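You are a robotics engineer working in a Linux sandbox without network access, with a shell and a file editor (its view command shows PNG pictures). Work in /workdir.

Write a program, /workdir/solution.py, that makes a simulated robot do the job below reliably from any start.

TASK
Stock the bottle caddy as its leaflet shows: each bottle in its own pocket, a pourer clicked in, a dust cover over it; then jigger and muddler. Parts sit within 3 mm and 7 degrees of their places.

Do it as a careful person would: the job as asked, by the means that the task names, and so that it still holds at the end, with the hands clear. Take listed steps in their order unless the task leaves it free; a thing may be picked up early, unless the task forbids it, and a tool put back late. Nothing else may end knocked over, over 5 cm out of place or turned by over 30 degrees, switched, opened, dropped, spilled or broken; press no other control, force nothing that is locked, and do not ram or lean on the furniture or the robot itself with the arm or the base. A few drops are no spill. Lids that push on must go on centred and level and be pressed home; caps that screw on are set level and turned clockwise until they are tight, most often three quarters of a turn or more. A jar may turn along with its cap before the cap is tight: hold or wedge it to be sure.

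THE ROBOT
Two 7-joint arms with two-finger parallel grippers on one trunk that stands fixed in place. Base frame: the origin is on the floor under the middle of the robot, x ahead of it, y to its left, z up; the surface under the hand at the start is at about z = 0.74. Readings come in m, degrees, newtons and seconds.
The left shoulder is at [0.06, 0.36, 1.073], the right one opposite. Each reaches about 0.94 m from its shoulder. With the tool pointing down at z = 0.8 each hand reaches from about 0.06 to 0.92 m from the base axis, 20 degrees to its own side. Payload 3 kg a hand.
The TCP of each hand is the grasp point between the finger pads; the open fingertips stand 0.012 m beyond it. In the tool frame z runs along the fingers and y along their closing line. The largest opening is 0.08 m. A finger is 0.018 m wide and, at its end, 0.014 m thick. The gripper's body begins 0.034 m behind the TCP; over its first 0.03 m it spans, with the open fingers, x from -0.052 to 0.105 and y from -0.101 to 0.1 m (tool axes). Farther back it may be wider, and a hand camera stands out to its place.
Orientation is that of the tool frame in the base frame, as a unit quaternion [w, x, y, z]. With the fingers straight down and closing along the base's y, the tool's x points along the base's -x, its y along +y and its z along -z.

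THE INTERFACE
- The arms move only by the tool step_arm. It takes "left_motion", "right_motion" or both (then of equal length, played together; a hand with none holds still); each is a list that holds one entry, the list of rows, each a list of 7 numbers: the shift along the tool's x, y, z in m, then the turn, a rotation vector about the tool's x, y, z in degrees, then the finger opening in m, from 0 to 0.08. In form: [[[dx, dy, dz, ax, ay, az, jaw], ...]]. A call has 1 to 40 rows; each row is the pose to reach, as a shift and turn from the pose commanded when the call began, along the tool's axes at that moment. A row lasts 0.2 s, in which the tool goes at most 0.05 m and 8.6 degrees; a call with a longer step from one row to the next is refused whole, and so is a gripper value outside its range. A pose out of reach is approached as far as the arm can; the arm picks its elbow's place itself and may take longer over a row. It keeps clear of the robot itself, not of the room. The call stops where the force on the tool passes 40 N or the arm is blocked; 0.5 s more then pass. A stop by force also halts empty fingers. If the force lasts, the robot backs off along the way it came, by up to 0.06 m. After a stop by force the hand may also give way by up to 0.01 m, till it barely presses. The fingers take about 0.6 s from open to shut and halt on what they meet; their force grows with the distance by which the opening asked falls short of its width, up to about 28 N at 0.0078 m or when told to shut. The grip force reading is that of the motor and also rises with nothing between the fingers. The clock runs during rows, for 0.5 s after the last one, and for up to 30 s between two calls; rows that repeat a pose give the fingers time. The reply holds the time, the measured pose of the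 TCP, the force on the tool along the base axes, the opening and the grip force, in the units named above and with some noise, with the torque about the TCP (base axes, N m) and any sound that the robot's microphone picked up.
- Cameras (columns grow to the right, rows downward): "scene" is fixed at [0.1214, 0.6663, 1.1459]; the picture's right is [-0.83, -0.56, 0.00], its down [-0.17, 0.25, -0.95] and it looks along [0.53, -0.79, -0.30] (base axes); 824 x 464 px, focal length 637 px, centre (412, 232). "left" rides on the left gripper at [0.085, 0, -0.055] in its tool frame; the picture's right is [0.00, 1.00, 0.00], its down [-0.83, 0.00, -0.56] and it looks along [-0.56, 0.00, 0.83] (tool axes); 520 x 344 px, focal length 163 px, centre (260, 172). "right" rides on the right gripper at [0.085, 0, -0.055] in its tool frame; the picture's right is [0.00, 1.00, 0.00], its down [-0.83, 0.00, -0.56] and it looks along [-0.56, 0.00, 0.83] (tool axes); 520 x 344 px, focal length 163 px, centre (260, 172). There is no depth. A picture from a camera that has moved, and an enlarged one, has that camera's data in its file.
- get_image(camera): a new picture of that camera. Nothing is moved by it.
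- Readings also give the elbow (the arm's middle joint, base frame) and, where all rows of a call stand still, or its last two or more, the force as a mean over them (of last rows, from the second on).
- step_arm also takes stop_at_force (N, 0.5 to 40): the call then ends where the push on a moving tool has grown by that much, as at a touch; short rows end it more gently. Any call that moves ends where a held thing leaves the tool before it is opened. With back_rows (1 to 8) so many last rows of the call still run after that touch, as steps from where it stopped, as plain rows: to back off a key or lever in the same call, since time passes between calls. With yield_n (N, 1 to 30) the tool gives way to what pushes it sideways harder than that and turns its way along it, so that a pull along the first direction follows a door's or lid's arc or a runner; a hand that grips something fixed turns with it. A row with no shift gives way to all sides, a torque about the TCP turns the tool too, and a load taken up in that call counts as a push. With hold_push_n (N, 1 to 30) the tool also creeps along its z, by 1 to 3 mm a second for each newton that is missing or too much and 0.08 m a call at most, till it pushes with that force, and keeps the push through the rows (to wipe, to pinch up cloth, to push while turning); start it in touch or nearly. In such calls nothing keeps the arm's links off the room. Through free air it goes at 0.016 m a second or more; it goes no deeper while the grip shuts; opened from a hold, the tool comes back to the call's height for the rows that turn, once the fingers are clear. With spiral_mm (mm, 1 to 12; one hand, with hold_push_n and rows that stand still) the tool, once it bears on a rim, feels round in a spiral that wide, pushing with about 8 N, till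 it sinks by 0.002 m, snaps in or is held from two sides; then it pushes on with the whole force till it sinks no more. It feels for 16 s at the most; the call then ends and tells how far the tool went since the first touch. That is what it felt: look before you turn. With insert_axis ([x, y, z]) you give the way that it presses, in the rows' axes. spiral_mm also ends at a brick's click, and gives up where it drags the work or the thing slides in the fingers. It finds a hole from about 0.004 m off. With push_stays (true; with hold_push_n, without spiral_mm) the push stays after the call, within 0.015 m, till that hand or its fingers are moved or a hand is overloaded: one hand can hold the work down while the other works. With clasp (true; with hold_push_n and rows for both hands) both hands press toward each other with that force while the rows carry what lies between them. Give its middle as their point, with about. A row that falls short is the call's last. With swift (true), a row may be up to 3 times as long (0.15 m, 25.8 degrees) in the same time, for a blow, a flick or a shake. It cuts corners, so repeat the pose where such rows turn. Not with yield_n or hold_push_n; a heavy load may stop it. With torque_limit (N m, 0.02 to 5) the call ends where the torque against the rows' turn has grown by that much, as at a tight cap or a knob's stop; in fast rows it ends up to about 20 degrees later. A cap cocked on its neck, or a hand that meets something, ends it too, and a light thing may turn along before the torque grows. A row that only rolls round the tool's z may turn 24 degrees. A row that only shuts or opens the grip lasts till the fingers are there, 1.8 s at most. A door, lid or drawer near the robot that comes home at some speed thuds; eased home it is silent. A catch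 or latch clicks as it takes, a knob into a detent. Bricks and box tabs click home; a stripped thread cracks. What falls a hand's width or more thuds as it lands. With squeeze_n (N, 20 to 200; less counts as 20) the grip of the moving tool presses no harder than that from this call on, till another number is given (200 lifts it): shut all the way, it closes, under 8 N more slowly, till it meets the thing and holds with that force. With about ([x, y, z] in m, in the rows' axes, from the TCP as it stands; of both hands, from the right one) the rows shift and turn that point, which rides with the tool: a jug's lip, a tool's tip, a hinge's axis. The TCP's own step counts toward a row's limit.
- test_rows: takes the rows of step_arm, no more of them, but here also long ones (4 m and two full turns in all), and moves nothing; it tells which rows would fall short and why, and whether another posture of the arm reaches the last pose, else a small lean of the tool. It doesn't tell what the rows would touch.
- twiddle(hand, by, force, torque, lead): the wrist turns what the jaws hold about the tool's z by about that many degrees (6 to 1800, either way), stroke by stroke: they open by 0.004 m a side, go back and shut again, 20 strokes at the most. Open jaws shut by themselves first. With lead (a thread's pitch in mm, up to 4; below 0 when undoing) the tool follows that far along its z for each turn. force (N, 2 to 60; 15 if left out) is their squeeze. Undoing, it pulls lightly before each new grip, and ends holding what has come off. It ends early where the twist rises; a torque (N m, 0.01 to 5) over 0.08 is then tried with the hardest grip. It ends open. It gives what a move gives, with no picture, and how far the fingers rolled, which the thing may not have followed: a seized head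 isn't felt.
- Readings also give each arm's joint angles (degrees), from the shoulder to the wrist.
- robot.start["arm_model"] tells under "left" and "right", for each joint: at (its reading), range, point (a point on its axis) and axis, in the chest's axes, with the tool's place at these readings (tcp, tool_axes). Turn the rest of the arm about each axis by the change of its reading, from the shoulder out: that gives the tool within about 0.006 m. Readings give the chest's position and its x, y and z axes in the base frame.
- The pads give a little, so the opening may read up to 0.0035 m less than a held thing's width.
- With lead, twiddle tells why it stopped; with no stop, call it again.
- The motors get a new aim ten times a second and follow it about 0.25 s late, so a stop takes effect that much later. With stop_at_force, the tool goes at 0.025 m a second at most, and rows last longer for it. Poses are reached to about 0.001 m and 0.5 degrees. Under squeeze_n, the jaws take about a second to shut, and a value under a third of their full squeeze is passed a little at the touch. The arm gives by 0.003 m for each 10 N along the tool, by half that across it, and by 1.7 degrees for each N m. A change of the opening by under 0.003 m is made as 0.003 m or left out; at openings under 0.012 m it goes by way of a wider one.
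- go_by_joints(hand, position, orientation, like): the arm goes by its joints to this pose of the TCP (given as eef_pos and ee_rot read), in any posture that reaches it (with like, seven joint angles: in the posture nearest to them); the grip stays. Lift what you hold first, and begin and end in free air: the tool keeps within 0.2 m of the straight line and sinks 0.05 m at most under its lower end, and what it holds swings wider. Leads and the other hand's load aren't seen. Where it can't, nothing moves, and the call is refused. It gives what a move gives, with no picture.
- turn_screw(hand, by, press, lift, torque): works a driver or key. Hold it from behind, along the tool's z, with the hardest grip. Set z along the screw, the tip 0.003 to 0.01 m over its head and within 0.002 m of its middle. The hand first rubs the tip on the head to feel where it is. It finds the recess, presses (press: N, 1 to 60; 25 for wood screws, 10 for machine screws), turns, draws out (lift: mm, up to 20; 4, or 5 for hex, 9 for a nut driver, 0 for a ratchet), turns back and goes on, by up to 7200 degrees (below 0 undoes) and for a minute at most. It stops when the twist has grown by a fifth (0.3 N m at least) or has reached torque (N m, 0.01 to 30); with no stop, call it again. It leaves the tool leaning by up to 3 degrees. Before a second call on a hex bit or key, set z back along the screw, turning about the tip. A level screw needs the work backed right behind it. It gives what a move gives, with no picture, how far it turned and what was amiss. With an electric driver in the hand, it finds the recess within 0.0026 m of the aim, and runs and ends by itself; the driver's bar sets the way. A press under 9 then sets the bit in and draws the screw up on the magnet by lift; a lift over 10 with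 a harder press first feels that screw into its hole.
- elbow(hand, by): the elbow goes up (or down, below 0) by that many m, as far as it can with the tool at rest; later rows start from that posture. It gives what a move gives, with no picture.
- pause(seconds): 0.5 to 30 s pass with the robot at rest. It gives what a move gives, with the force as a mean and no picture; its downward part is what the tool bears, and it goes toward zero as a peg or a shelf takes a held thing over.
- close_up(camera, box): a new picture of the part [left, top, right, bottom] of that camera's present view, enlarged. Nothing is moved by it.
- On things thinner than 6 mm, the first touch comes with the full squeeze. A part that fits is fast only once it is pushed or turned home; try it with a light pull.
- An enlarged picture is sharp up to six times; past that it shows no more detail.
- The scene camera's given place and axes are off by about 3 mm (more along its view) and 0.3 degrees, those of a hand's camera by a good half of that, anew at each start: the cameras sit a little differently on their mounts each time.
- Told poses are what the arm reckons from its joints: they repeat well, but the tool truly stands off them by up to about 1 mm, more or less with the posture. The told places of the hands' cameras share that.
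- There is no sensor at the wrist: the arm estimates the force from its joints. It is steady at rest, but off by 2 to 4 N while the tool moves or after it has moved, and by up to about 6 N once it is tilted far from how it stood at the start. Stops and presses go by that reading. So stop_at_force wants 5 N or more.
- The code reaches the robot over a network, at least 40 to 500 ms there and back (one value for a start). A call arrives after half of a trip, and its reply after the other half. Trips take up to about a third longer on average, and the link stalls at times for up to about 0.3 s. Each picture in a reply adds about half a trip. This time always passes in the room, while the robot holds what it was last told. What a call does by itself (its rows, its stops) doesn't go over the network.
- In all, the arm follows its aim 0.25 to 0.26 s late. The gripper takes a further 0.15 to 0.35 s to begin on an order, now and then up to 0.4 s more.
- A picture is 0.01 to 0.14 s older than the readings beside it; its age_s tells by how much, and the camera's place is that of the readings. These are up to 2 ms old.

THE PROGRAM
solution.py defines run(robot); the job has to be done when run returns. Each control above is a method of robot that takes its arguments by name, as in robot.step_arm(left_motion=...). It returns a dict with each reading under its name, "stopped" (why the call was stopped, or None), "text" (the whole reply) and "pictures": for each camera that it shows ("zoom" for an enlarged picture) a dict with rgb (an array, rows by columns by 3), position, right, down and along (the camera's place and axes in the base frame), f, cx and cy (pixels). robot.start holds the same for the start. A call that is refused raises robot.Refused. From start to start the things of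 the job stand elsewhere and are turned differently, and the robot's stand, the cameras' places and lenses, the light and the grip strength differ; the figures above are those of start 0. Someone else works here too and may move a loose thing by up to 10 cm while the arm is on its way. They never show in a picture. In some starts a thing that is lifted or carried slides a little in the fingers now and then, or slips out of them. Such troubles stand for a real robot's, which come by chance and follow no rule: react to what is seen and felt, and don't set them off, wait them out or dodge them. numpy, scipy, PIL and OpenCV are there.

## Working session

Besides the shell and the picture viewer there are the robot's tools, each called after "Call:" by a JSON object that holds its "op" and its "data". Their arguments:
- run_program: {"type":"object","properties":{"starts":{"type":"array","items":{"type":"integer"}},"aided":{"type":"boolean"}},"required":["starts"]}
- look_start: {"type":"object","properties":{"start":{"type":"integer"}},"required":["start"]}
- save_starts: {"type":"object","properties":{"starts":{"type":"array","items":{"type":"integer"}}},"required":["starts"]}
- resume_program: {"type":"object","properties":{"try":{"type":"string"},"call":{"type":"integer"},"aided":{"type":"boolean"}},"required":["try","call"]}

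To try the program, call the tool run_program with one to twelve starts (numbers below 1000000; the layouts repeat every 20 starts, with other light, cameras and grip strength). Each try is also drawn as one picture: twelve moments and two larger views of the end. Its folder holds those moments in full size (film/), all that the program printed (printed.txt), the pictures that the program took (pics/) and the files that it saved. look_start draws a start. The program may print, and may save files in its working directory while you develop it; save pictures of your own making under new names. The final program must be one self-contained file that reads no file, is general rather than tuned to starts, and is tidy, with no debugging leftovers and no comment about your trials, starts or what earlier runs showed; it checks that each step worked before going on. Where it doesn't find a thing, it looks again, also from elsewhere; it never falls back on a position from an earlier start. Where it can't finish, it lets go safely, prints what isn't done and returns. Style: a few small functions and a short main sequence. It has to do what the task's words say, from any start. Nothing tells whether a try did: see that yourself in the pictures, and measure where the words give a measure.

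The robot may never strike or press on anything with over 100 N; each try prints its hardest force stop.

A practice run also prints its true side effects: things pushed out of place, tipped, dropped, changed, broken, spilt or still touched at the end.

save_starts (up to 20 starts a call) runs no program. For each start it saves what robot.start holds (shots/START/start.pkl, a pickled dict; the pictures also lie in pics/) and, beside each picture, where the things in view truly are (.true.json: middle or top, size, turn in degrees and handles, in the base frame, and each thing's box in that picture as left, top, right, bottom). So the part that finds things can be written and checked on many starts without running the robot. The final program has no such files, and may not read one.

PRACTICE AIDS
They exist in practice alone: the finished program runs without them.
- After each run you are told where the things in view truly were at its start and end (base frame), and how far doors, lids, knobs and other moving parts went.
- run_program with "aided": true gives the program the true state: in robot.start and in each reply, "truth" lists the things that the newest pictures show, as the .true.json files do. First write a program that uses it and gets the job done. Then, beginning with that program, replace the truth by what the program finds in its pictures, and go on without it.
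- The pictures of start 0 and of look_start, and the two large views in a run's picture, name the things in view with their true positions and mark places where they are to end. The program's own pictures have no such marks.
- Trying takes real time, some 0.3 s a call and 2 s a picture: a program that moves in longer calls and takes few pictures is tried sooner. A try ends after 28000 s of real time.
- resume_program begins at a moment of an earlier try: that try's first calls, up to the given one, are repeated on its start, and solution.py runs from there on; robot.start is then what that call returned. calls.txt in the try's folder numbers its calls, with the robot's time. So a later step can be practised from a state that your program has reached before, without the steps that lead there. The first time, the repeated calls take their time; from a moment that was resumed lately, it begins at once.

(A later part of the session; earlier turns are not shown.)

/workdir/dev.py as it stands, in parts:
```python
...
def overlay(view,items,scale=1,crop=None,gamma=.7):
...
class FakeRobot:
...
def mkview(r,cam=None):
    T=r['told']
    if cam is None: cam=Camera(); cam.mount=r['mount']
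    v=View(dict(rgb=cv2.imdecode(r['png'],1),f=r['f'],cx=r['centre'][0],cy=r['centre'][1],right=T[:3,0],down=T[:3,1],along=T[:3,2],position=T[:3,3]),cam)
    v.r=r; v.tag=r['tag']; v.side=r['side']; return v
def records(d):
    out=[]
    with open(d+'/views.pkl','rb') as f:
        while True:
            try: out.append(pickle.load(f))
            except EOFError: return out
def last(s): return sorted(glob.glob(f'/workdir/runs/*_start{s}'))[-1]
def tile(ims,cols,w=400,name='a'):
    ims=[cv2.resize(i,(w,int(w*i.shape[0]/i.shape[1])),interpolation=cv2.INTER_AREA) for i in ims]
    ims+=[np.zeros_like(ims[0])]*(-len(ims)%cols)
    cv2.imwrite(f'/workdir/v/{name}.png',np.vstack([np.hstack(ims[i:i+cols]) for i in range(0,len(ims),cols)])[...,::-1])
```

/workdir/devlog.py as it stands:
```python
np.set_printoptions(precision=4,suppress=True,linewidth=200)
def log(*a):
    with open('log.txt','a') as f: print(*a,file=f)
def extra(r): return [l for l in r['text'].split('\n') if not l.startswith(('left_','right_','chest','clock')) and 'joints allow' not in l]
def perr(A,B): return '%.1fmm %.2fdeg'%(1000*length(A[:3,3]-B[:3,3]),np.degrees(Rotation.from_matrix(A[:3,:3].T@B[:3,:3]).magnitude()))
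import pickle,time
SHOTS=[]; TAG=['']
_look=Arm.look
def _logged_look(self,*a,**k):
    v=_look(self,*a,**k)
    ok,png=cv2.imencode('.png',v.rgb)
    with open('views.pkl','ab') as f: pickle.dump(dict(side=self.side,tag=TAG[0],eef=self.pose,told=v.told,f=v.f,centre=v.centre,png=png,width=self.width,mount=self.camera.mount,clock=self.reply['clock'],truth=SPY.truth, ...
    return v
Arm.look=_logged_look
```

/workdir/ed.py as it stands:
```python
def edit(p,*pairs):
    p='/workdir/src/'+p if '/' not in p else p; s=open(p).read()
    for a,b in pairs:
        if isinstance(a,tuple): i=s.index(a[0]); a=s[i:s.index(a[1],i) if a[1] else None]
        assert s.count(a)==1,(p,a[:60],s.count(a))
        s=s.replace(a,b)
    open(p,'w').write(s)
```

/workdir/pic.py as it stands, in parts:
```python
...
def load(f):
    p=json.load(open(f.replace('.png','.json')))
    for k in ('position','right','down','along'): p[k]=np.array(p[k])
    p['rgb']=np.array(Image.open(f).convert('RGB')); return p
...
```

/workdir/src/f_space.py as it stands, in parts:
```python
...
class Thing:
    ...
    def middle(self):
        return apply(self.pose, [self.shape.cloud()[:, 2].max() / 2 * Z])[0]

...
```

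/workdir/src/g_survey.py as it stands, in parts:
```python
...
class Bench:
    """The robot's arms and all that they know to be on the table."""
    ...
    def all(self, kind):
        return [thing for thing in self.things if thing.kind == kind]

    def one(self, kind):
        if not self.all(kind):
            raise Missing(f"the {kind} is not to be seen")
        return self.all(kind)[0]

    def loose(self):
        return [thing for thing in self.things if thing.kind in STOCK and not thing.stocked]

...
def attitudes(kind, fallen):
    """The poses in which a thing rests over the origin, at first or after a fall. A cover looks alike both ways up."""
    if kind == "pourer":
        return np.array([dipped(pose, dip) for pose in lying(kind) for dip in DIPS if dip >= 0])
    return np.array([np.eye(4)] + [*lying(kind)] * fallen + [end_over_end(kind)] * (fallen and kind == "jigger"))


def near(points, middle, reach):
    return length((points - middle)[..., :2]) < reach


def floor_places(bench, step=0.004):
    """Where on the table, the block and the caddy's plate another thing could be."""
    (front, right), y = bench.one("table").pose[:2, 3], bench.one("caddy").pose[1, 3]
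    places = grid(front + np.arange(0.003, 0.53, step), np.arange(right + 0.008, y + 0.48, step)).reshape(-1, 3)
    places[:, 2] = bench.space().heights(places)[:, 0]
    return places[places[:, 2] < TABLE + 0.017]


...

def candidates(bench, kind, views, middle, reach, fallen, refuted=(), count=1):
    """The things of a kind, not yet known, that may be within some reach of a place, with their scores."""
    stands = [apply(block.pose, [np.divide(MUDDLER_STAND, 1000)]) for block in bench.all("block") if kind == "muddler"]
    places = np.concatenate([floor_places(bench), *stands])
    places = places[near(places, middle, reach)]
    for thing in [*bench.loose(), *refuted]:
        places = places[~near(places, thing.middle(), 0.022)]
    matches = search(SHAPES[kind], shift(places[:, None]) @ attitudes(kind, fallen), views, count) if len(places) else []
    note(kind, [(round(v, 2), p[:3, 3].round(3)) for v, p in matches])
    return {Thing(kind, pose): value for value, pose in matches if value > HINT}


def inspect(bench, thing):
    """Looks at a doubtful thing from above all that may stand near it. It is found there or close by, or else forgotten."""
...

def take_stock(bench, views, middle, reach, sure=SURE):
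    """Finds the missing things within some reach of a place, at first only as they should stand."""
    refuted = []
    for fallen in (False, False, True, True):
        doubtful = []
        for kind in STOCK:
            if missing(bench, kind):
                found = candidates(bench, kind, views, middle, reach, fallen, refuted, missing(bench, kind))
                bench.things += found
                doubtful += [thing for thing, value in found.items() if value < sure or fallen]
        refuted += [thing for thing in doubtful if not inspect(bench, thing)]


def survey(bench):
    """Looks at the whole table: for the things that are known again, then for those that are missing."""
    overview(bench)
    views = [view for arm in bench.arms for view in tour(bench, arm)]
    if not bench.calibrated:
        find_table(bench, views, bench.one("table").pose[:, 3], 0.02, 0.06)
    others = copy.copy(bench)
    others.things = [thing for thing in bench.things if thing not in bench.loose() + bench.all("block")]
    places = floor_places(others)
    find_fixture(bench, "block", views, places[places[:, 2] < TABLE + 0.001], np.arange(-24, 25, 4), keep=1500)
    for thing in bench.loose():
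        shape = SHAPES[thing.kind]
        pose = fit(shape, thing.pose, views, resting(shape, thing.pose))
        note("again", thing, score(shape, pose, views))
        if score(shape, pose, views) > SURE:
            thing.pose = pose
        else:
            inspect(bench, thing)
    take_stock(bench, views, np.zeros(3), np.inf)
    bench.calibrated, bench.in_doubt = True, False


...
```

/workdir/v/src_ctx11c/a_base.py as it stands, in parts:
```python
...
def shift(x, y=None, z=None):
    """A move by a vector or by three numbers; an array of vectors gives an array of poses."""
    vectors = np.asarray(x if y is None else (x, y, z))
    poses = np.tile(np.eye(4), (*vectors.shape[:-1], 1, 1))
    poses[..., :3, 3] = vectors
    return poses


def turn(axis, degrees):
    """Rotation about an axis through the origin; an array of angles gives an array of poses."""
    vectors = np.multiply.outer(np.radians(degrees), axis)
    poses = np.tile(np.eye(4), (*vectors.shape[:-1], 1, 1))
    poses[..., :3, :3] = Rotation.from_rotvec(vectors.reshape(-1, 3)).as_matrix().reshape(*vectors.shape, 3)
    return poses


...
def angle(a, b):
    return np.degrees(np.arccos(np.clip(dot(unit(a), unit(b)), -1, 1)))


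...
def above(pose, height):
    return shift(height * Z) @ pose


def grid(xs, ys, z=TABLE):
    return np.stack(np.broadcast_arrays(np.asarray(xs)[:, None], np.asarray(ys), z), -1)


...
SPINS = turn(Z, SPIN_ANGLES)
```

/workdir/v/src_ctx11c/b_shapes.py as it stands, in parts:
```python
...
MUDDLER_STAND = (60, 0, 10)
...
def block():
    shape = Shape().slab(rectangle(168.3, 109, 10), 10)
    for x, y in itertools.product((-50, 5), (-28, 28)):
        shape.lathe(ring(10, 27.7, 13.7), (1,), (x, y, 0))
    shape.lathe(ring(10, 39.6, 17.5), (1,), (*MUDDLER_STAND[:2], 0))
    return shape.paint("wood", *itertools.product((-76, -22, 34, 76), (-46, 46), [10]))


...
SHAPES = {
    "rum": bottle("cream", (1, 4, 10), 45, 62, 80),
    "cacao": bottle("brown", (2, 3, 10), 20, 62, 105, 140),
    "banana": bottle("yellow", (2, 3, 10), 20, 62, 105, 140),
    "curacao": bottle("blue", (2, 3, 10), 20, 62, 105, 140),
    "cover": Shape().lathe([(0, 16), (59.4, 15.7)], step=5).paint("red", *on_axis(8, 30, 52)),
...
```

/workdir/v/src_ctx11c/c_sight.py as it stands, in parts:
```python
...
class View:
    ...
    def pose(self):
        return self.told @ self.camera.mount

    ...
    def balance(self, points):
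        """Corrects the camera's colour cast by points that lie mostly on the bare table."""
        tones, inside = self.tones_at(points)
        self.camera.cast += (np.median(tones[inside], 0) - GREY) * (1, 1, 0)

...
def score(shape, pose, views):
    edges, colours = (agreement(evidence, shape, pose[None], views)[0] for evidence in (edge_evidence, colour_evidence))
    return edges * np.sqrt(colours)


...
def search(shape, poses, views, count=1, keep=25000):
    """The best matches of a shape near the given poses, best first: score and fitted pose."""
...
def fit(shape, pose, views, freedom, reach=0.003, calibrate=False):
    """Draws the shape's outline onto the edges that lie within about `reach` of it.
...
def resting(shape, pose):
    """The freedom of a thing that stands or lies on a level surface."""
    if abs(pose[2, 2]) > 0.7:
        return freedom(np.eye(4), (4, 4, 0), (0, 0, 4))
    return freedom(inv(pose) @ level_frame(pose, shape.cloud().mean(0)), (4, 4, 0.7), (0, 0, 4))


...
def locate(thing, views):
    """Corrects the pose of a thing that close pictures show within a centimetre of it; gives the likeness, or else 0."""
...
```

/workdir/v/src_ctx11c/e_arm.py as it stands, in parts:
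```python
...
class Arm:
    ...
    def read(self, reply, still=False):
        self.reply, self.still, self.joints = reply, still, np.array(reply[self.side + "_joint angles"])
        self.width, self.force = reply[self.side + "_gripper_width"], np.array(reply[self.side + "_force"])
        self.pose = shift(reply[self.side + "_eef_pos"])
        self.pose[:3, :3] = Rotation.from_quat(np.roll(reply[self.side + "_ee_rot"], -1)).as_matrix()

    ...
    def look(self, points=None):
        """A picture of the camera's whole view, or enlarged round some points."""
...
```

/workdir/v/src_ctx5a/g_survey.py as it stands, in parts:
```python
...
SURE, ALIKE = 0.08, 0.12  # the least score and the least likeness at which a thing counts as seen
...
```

View /workdir/v/a.png

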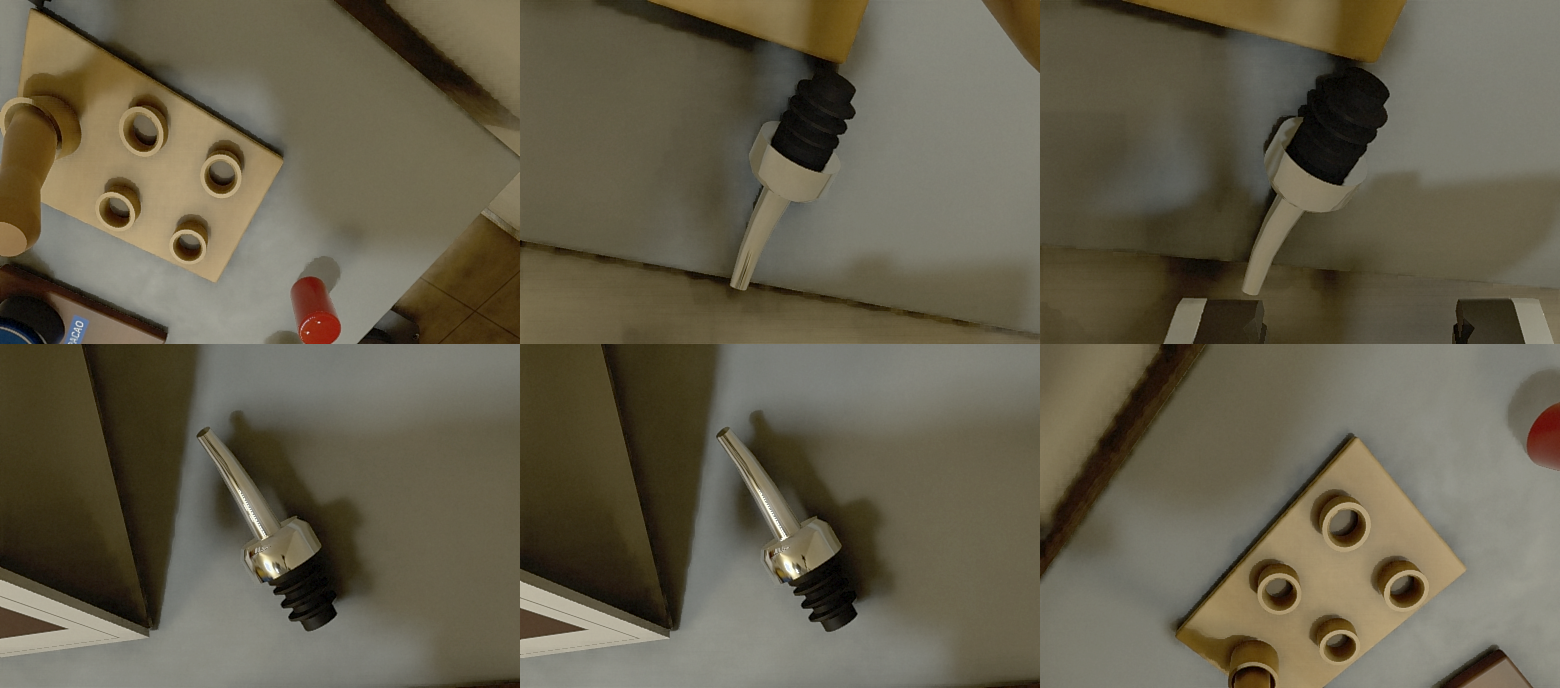

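```bash
cd /workdir && awk '/^#/{n++} n>=6 && n<8' runs/044_start321/log.txt | cut -c1-200 | tail -42;  sed -n 340,369p runs/044_start321/calls.txt | tr '\n' ';'
```

```text
    recaddy 0.34 e[-0.5 -0.3 -0.0] tilt0.0/0
    spout 0.29 e[0.0 -0.8 -0.6] tilt0.0/0 yaw-133/-132
    pinch right 15.0 42.3 42.3
    closed 7.7/8
    spout 0.27 e[-0.1 0.3 -0.4] tilt0.0/0 yaw-90/-90
    pinch right 30.0 -0.4 -0.4
    closed 7.7/8
  ! 340 step_arm  heard: snap
    press -3.1 F [-3.  0.  2.] stop
    spout 0.24 e[-1.1 -0.1 -0.1] tilt0.0/0 yaw-92/-90
#350 t564 SHIFT>0.79,0.10 muddler [ 0.85  -0.435] right cost3.8 w22 tilt30
    spot 0.37 e[-1.1 -0.1 0.5] tilt0.0/0
    closed 21.3/22
    draw in
  ! 362 step_arm stopped in row 9 (right hand): the held thing left the tool; the commanded pose is now the measured one heard: thud
  MOVED 362 beech muddler [ 0.83  -0.435  0.83 ] by 25 tilt 21
trouble 362 Trouble('the right arm was stopped on its way: stopped in row 9 (right hand): the held thing left the tool; the commanded pose is now the measured one')
  see caddy 0.16 [ 0.792 -0.16 ] MB 546
  see leaflet 0.21 [ 0.895 -0.151] MB 546
  see other leaflet 0.45 [0.899 0.555] MB 546
  see block 0.34 [ 0.79  -0.437] MB 546
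    again 0.05 muddler e[19.9 -0.1 -12.5] tilt0.0/21
  inspect 410 muddler [ 0.85  -0.435  0.818]
  see muddler 0.05 MB 546
    spot 0.08 e[24.9 -3.1 -12.5] tilt0.0/21
  refuted muddler
    again 0.15 pourer e[-0.3 0.2 0.4] tilt90.0/90 yaw-94/85
  inspect 420 pourer [ 0.872 -0.529  0.752]
  see pourer 0.21 MB 546
    spot 0.26 e[-0.9 0.7 1.7] tilt90.0/90 yaw-96/85
    spot 0.26 e[-1.0 0.8 2.0] tilt90.0/90 yaw-95/85
  see muddler 0.07 MB 546
  inspect 430 muddler [ 0.813 -0.436  0.818]
  see muddler 0.04 MB 546
    spot 0.08 e[-16.8 2.2 -12.5] tilt0.0/21
  refuted muddler
  see muddler 0.06 MB 546
  see muddler 0.1 MB 546
  inspect 438 muddler [ 0.711 -0.454  0.762]
  see muddler 0.1 MB 546
    spot 0.12 e[-119.4 -26.5 -67.9] tilt90.0/21
    spot 0.21 e[-52.0 -47.5 -68.0] tilt90.0/21
340 551.6 s step_arm;341 553.4 s step_arm;342 555.0 s step_arm;343 556.6 s step_arm;344 558.1 s go_by_joints;345 559.2 s pause;346 559.2 s close_up;347 561.3 s go_by_joints;348 563.1 s go_by_joints;349 564.2 s pause;350 564.3 s close_up;351 581.1 s step_arm;352 583.4 s go_by_joints;353 584.5 s pause;354 584.6 s close_up;355 588.0 s step_arm;356 589.2 s pause;357 589.3 s close_up;358 590.2 s step_arm;359 593.2 s step_arm;360 594.8 s step_arm;361 596.8 s step_arm;362 599.3 s step_arm;363 600.9 s pause;364 602.5 s pause;365 604.7 s go_by_joints;366 606.8 s go_by_joints;367 608.8 s go_by_joints;368 609.9 s pause;369 610.0 s get_image;
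```

```bash
cd /workdir && cat > /tmp/e.py <<'E'
from ed import edit
edit('g_survey.py',(('def candidates(','    note(kind, [(round(v, 2)'),'''def in_stand(block, fallen):
    """The poses of the muddler in its stand on the block. After a fall it may be wedged there askew."""
    leans = SPINS[:, None, None] @ turn(Y, range(6, 34, 3))[:, None] @ shift(np.outer(np.arange(-0.026, -0.005, 0.005), Z))
    return block.pose @ shift(np.divide(MUDDLER_STAND, 1000)) @ np.array([np.eye(4)] + [*above(leans.reshape(-1, 4, 4), 0.03)] * fallen)


def candidates(bench, kind, views, middle=0, reach=np.inf, fallen=False, refuted=(), count=1):
    """The things of a kind, not yet known, that may be within some reach of a place, with their scores."""
    places = floor_places(bench)
    places = places[near(places, middle, reach)]
    for thing in [*bench.loose(), *refuted]:
        places = places[~near(places, thing.middle(), 0.022)]
    stands = [in_stand(block, fallen) for block in bench.all("block") if kind == "muddler"]
    poses = np.concatenate([(shift(places[:, None]) @ attitudes(kind, fallen)).reshape(-1, 4, 4), *stands])
    matches = search(SHAPES[kind], poses, views, count) if len(poses) else []
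'''),
('def take_stock(bench, views, middle, reach, sure=SURE):','def take_stock(bench, views, middle=0, reach=np.inf, sure=SURE):'),
(('    for thing in bench.loose():\n        shape = SHAPES[thing.kind]','    bench.calibrated, bench.in_doubt = True'),'''    recognise(bench, views)
    take_stock(bench, views)
'''),
('def survey(bench):','''def recognise(bench, views):
    """Finds the known things again. A doubtful one gives way to a clear one of its kind, or else gets a close look."""
    poses = {thing: fit(SHAPES[thing.kind], thing.pose, views, resting(thing.shape, thing.pose)) for thing in bench.loose()}
    values = {thing: score(SHAPES[thing.kind], pose, views) for thing, pose in poses.items()}
    for thing in sorted(values, key=values.get):
        note("again", thing, values[thing])
        rivals = {} if values[thing] > SURE else candidates(bench, thing.kind, views)
        if values[thing] > SURE:
            thing.pose = poses[thing]
        elif any(value > SURE for value in rivals.values()):
            bench.things = [other for other in bench.things if other is not thing] + list(rivals)
        else:
            inspect(bench, thing)


def survey(bench):'''))
E
PYTHONPATH=. python3 /tmp/e.py; cat t54.py; cat > t73.py <<'E'
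__name__='x'; exec(open('epi.py').read())
def note(*a):
    if a[0] in('muddler',): print(*a)
    if a[0] in('again','spot') and a[1].kind=='muddler': print(a[0],a[2])
R=records(last(321)); b=Bench(FakeRobot(321))
b.things=[Thing(k,P) for k,P in pickle.load(open('v/things1.pkl','rb')) if k in('table','leaflet','other leaflet','caddy','block')]
cast={}; cy=b.one('caddy').pose[:2,3]
for r in R[:2]:
    v=mkview(r); v.balance(grid(cy[0]+np.arange(-.22,.1,.01),cy[1]+np.arange(-.35,.45,.01))); cast[r['side']]=v.camera.cast
def V(lo,hi):
    out=[mkview(r) for r in R if lo<=r['n']<=hi]
    for v in out: v.camera.cast=cast[v.side]
    return out
ims=[]
for lo,hi in ((376,410),(411,420),(431,438),(439,446)):
    W=V(lo,hi); t0=time.time()
    for t,v in candidates(b,'muddler',W,np.array([.83,-.435,0]),.14,True).items():
        print(len(W),round(v,2),t.middle(),angle(t.pose[:3,2],Z),time.time()-t0)
        if len(W)==2: locate(t,W); print('  ',t.middle()); ims+=[overlay(w,[(t.shape,t.pose)]) for w in W]
tile(ims,3,520)
E
python3 t73.py
```

```text
"""t54.py start n : rebuild the bench from the truth at call n, lying things fitted from the views"""
import sys,time; __name__='x'; exec(open('epi.py').read())
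def bench_at(s,n):
    R=[r for r in records(last(s)) if r['n']<=n]; b=Bench(FakeRobot(s))
    b.things=[Thing(k,P) for k,P in pickle.load(open(f'v/things{s%20}.pkl','rb')) if k in('table','leaflet','other leaflet','caddy','block')]
    T=[]
    for r in R[::-1][:60]:
        for t in r['truth']:
            k=KIND.get(t['name'])
            if k in STOCK and t['centre'][2]>.7 and sum(o['name']==t['name'] for o in T)<STOCK[k] and not any(o['name']==t['name'] and length(np.subtract(o['centre'],t['centre']))<.02 for o in T): T.append(t)
    V=[mkview(r) for r in R[-40:]]
    for t in T:
        k=KIND[t['name']]; th=Thing('spout' if k=='pourer' and t['centre'][2]>.9 else k,pose_of(t)); th.stocked=t['centre'][2]>.83; th.t=t; b.things.append(th)
        if 30<t.get('tilt',0)<150:
            L=lying(k,5); L=shift(np.array(t['centre'])-apply(L[0],[SHAPES[k].cloud()[:,2].max()/2*Z])[0])@L
            val,th.pose=search(th.shape,L,V)[0]; print('lying',k,round(val,2),th.middle().round(3),th.pose[:3,2].round(2))
    b.arms[0].set_berth(max(b.corner[1]+.17,-.5)); return b,R
def show(W): return [(round(w.cost,1),w.arm.side[0],round(w.grasp[2,3]*1000),round(angle(w.grasp[:3,2],-Z)),[x.kind for x in w.blockers]) for w in W]
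if len(sys.argv)>2:
  for s,n in zip(sys.argv[1::2],sys.argv[2::2]):
    b,R=bench_at(int(s),int(n)); print(s,'front',b.one('table').pose[:2,3].round(2),'caddy',b.one('caddy').pose[:2,3].round(2))
    for c in [t for t in b.loose() if not t.stands()]:
        W=any_picks(b,c); print(c.kind,len(W),show(W[:14]))
        P=list(itertools.islice(free_places(b,c),8)); print(np.round(P,2)[:,:2].tolist())
        for p in P[:8]:
            w=plan(b,W,shift(p)) if W else None; print('  ',p[:2].round(2),w and show([w]),end='')
        print()
muddler [(np.float64(0.27), array([ 0.855, -0.435,  0.764]))]
22 0.27 [ 0.8306 -0.4351  0.827 ] 21.00000000029856 2.1190803050994873
muddler [(np.float64(0.18), array([ 0.859, -0.436,  0.765]))]
2 0.18 [ 0.8311 -0.4368  0.8271] 24.000000000257383 0.4713747501373291
spot 0.2402121001841441
   [ 0.8332 -0.434   0.8272]
muddler [(np.float64(0.11), array([ 0.863, -0.434,  0.756]))]
2 0.11 [ 0.8333 -0.4422  0.8166] 27.000000000224908 0.36095499992370605
spot 0.11644895121288398
   [ 0.8333 -0.4422  0.8166]
muddler [(np.float64(0.15), array([ 0.854, -0.436,  0.774]))]
2 0.15 [ 0.8372 -0.4315  0.8396] 15.000000000427665 0.37496113777160645
spot 0.19597900435514062
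   [ 0.8373 -0.4314  0.8396]
```

View /workdir/v/a.png

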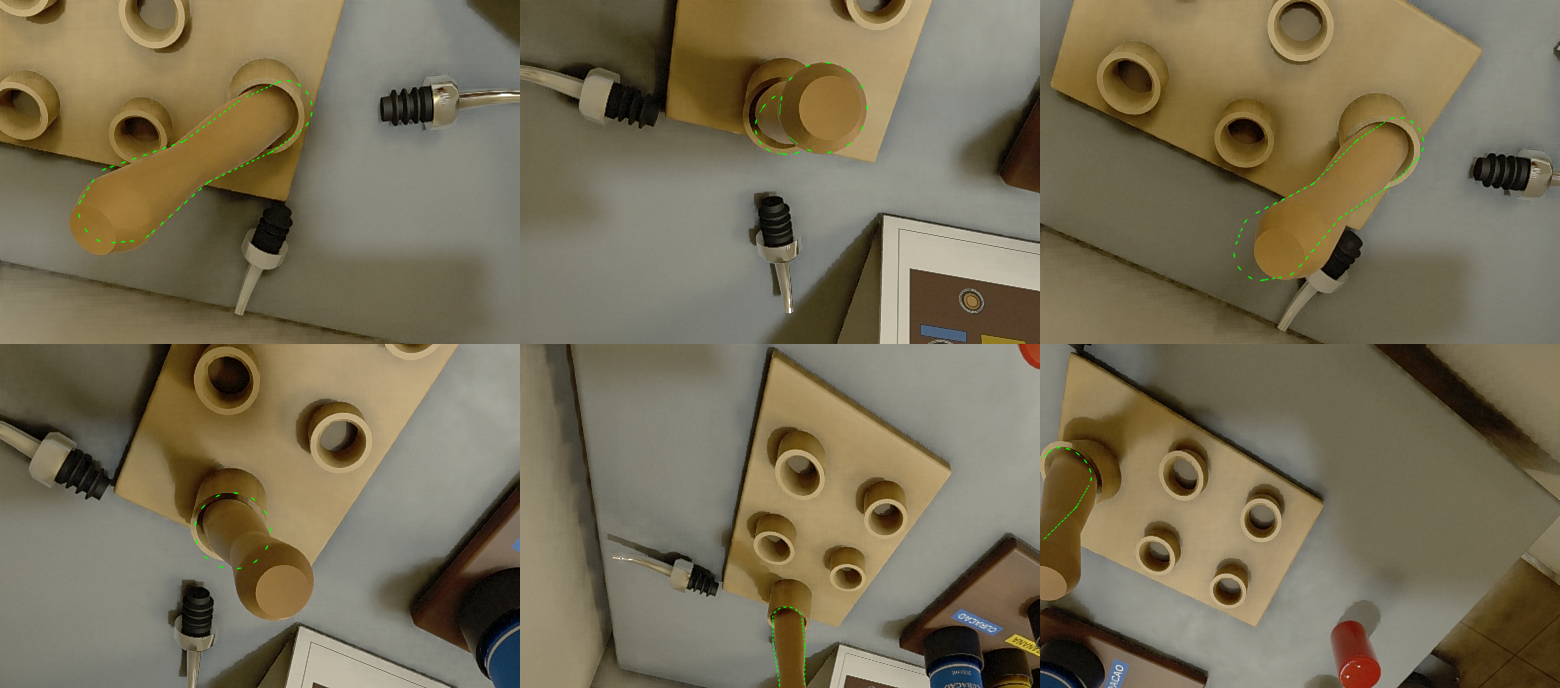

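```bash
cd /workdir; ls; ls src; wc -l src/*.py; cat build.sh
```

```text
build.sh
colstat.py
data.py
dev.py
devlog.py
devrun.py
dig.sh
ed.py
epi.py
errs.py
grips.py
hook1.py
hook2.py
hook3.py
hook4.py
lib0.py
loads.py
mock.py
o1.txt
o2.txt
pic.py
pics
pourers.pkl
probe.py
probe2.py
probe3.py
probe4.py
probe5.py
refit.py
runs
sheet.py
shots
solution.py
src
start0
sum.py
t1.py
t10.py
t11.py
t12.py
t13.py
t14.py
t15.py
t16.py
t17.py
t18.py
t19.py
t2.py
t20.py
t21.py
t22.py
t23.py
t24.py
t25.py
t26.py
t27.py
t28.py
t29.py
t3.py
t30.py
t31.py
t32.py
t33.py
t34.py
t35.py
t36.py
t37.py
t38.py
t39.py
t4.py
t40.py
t41.py
t42.py
t43.py
t44.py
t45.py
t46.py
t47.py
t48.py
t49.py
t5.py
t50.py
t51.py
t52.py
t53.py
t54.py
t55.py
t56.py
t57.py
t58.py
t59.py
t6.py
t60.py
t61.py
t62.py
t63.py
t64.py
t65.py
t66.py
t67.py
t68.py
t69.py
t7.py
t70.py
t71.py
t72.py
t73.py
t8.py
t9.py
tl.py
topmap.py
v
a_base.py
b_shapes.py
c_sight.py
e_arm.py
f_space.py
g_survey.py
h_plan.py
i_handle.py
j_pourer.py
z_main.py
   93 src/a_base.py
  206 src/b_shapes.py
  249 src/c_sight.py
  164 src/e_arm.py
  164 src/f_space.py
  269 src/g_survey.py
  187 src/h_plan.py
  169 src/i_handle.py
   76 src/j_pourer.py
  111 src/z_main.py
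 1688 total
#!/bin/sh
# build.sh files... : modules + dev log + those files;  build.sh : the real program (note() lines stripped)
cd /workdir
if [ -n "$1" ]; then cat src/[a-z]_*.py devlog.py "$@" > solution.py
else cat src/[a-z]_*.py | python3 -c "
import re,sys
s=sys.stdin.read()
s=s.replace('def note(*words):\n    \"\"\"DEV\"\"\"\n\n\n','')
print(re.sub(r'(?m)^ +note\(.*\n','',s),end='')" > solution.py; fi
python3 -c "compile(open('solution.py').read(),'s','exec')"
```

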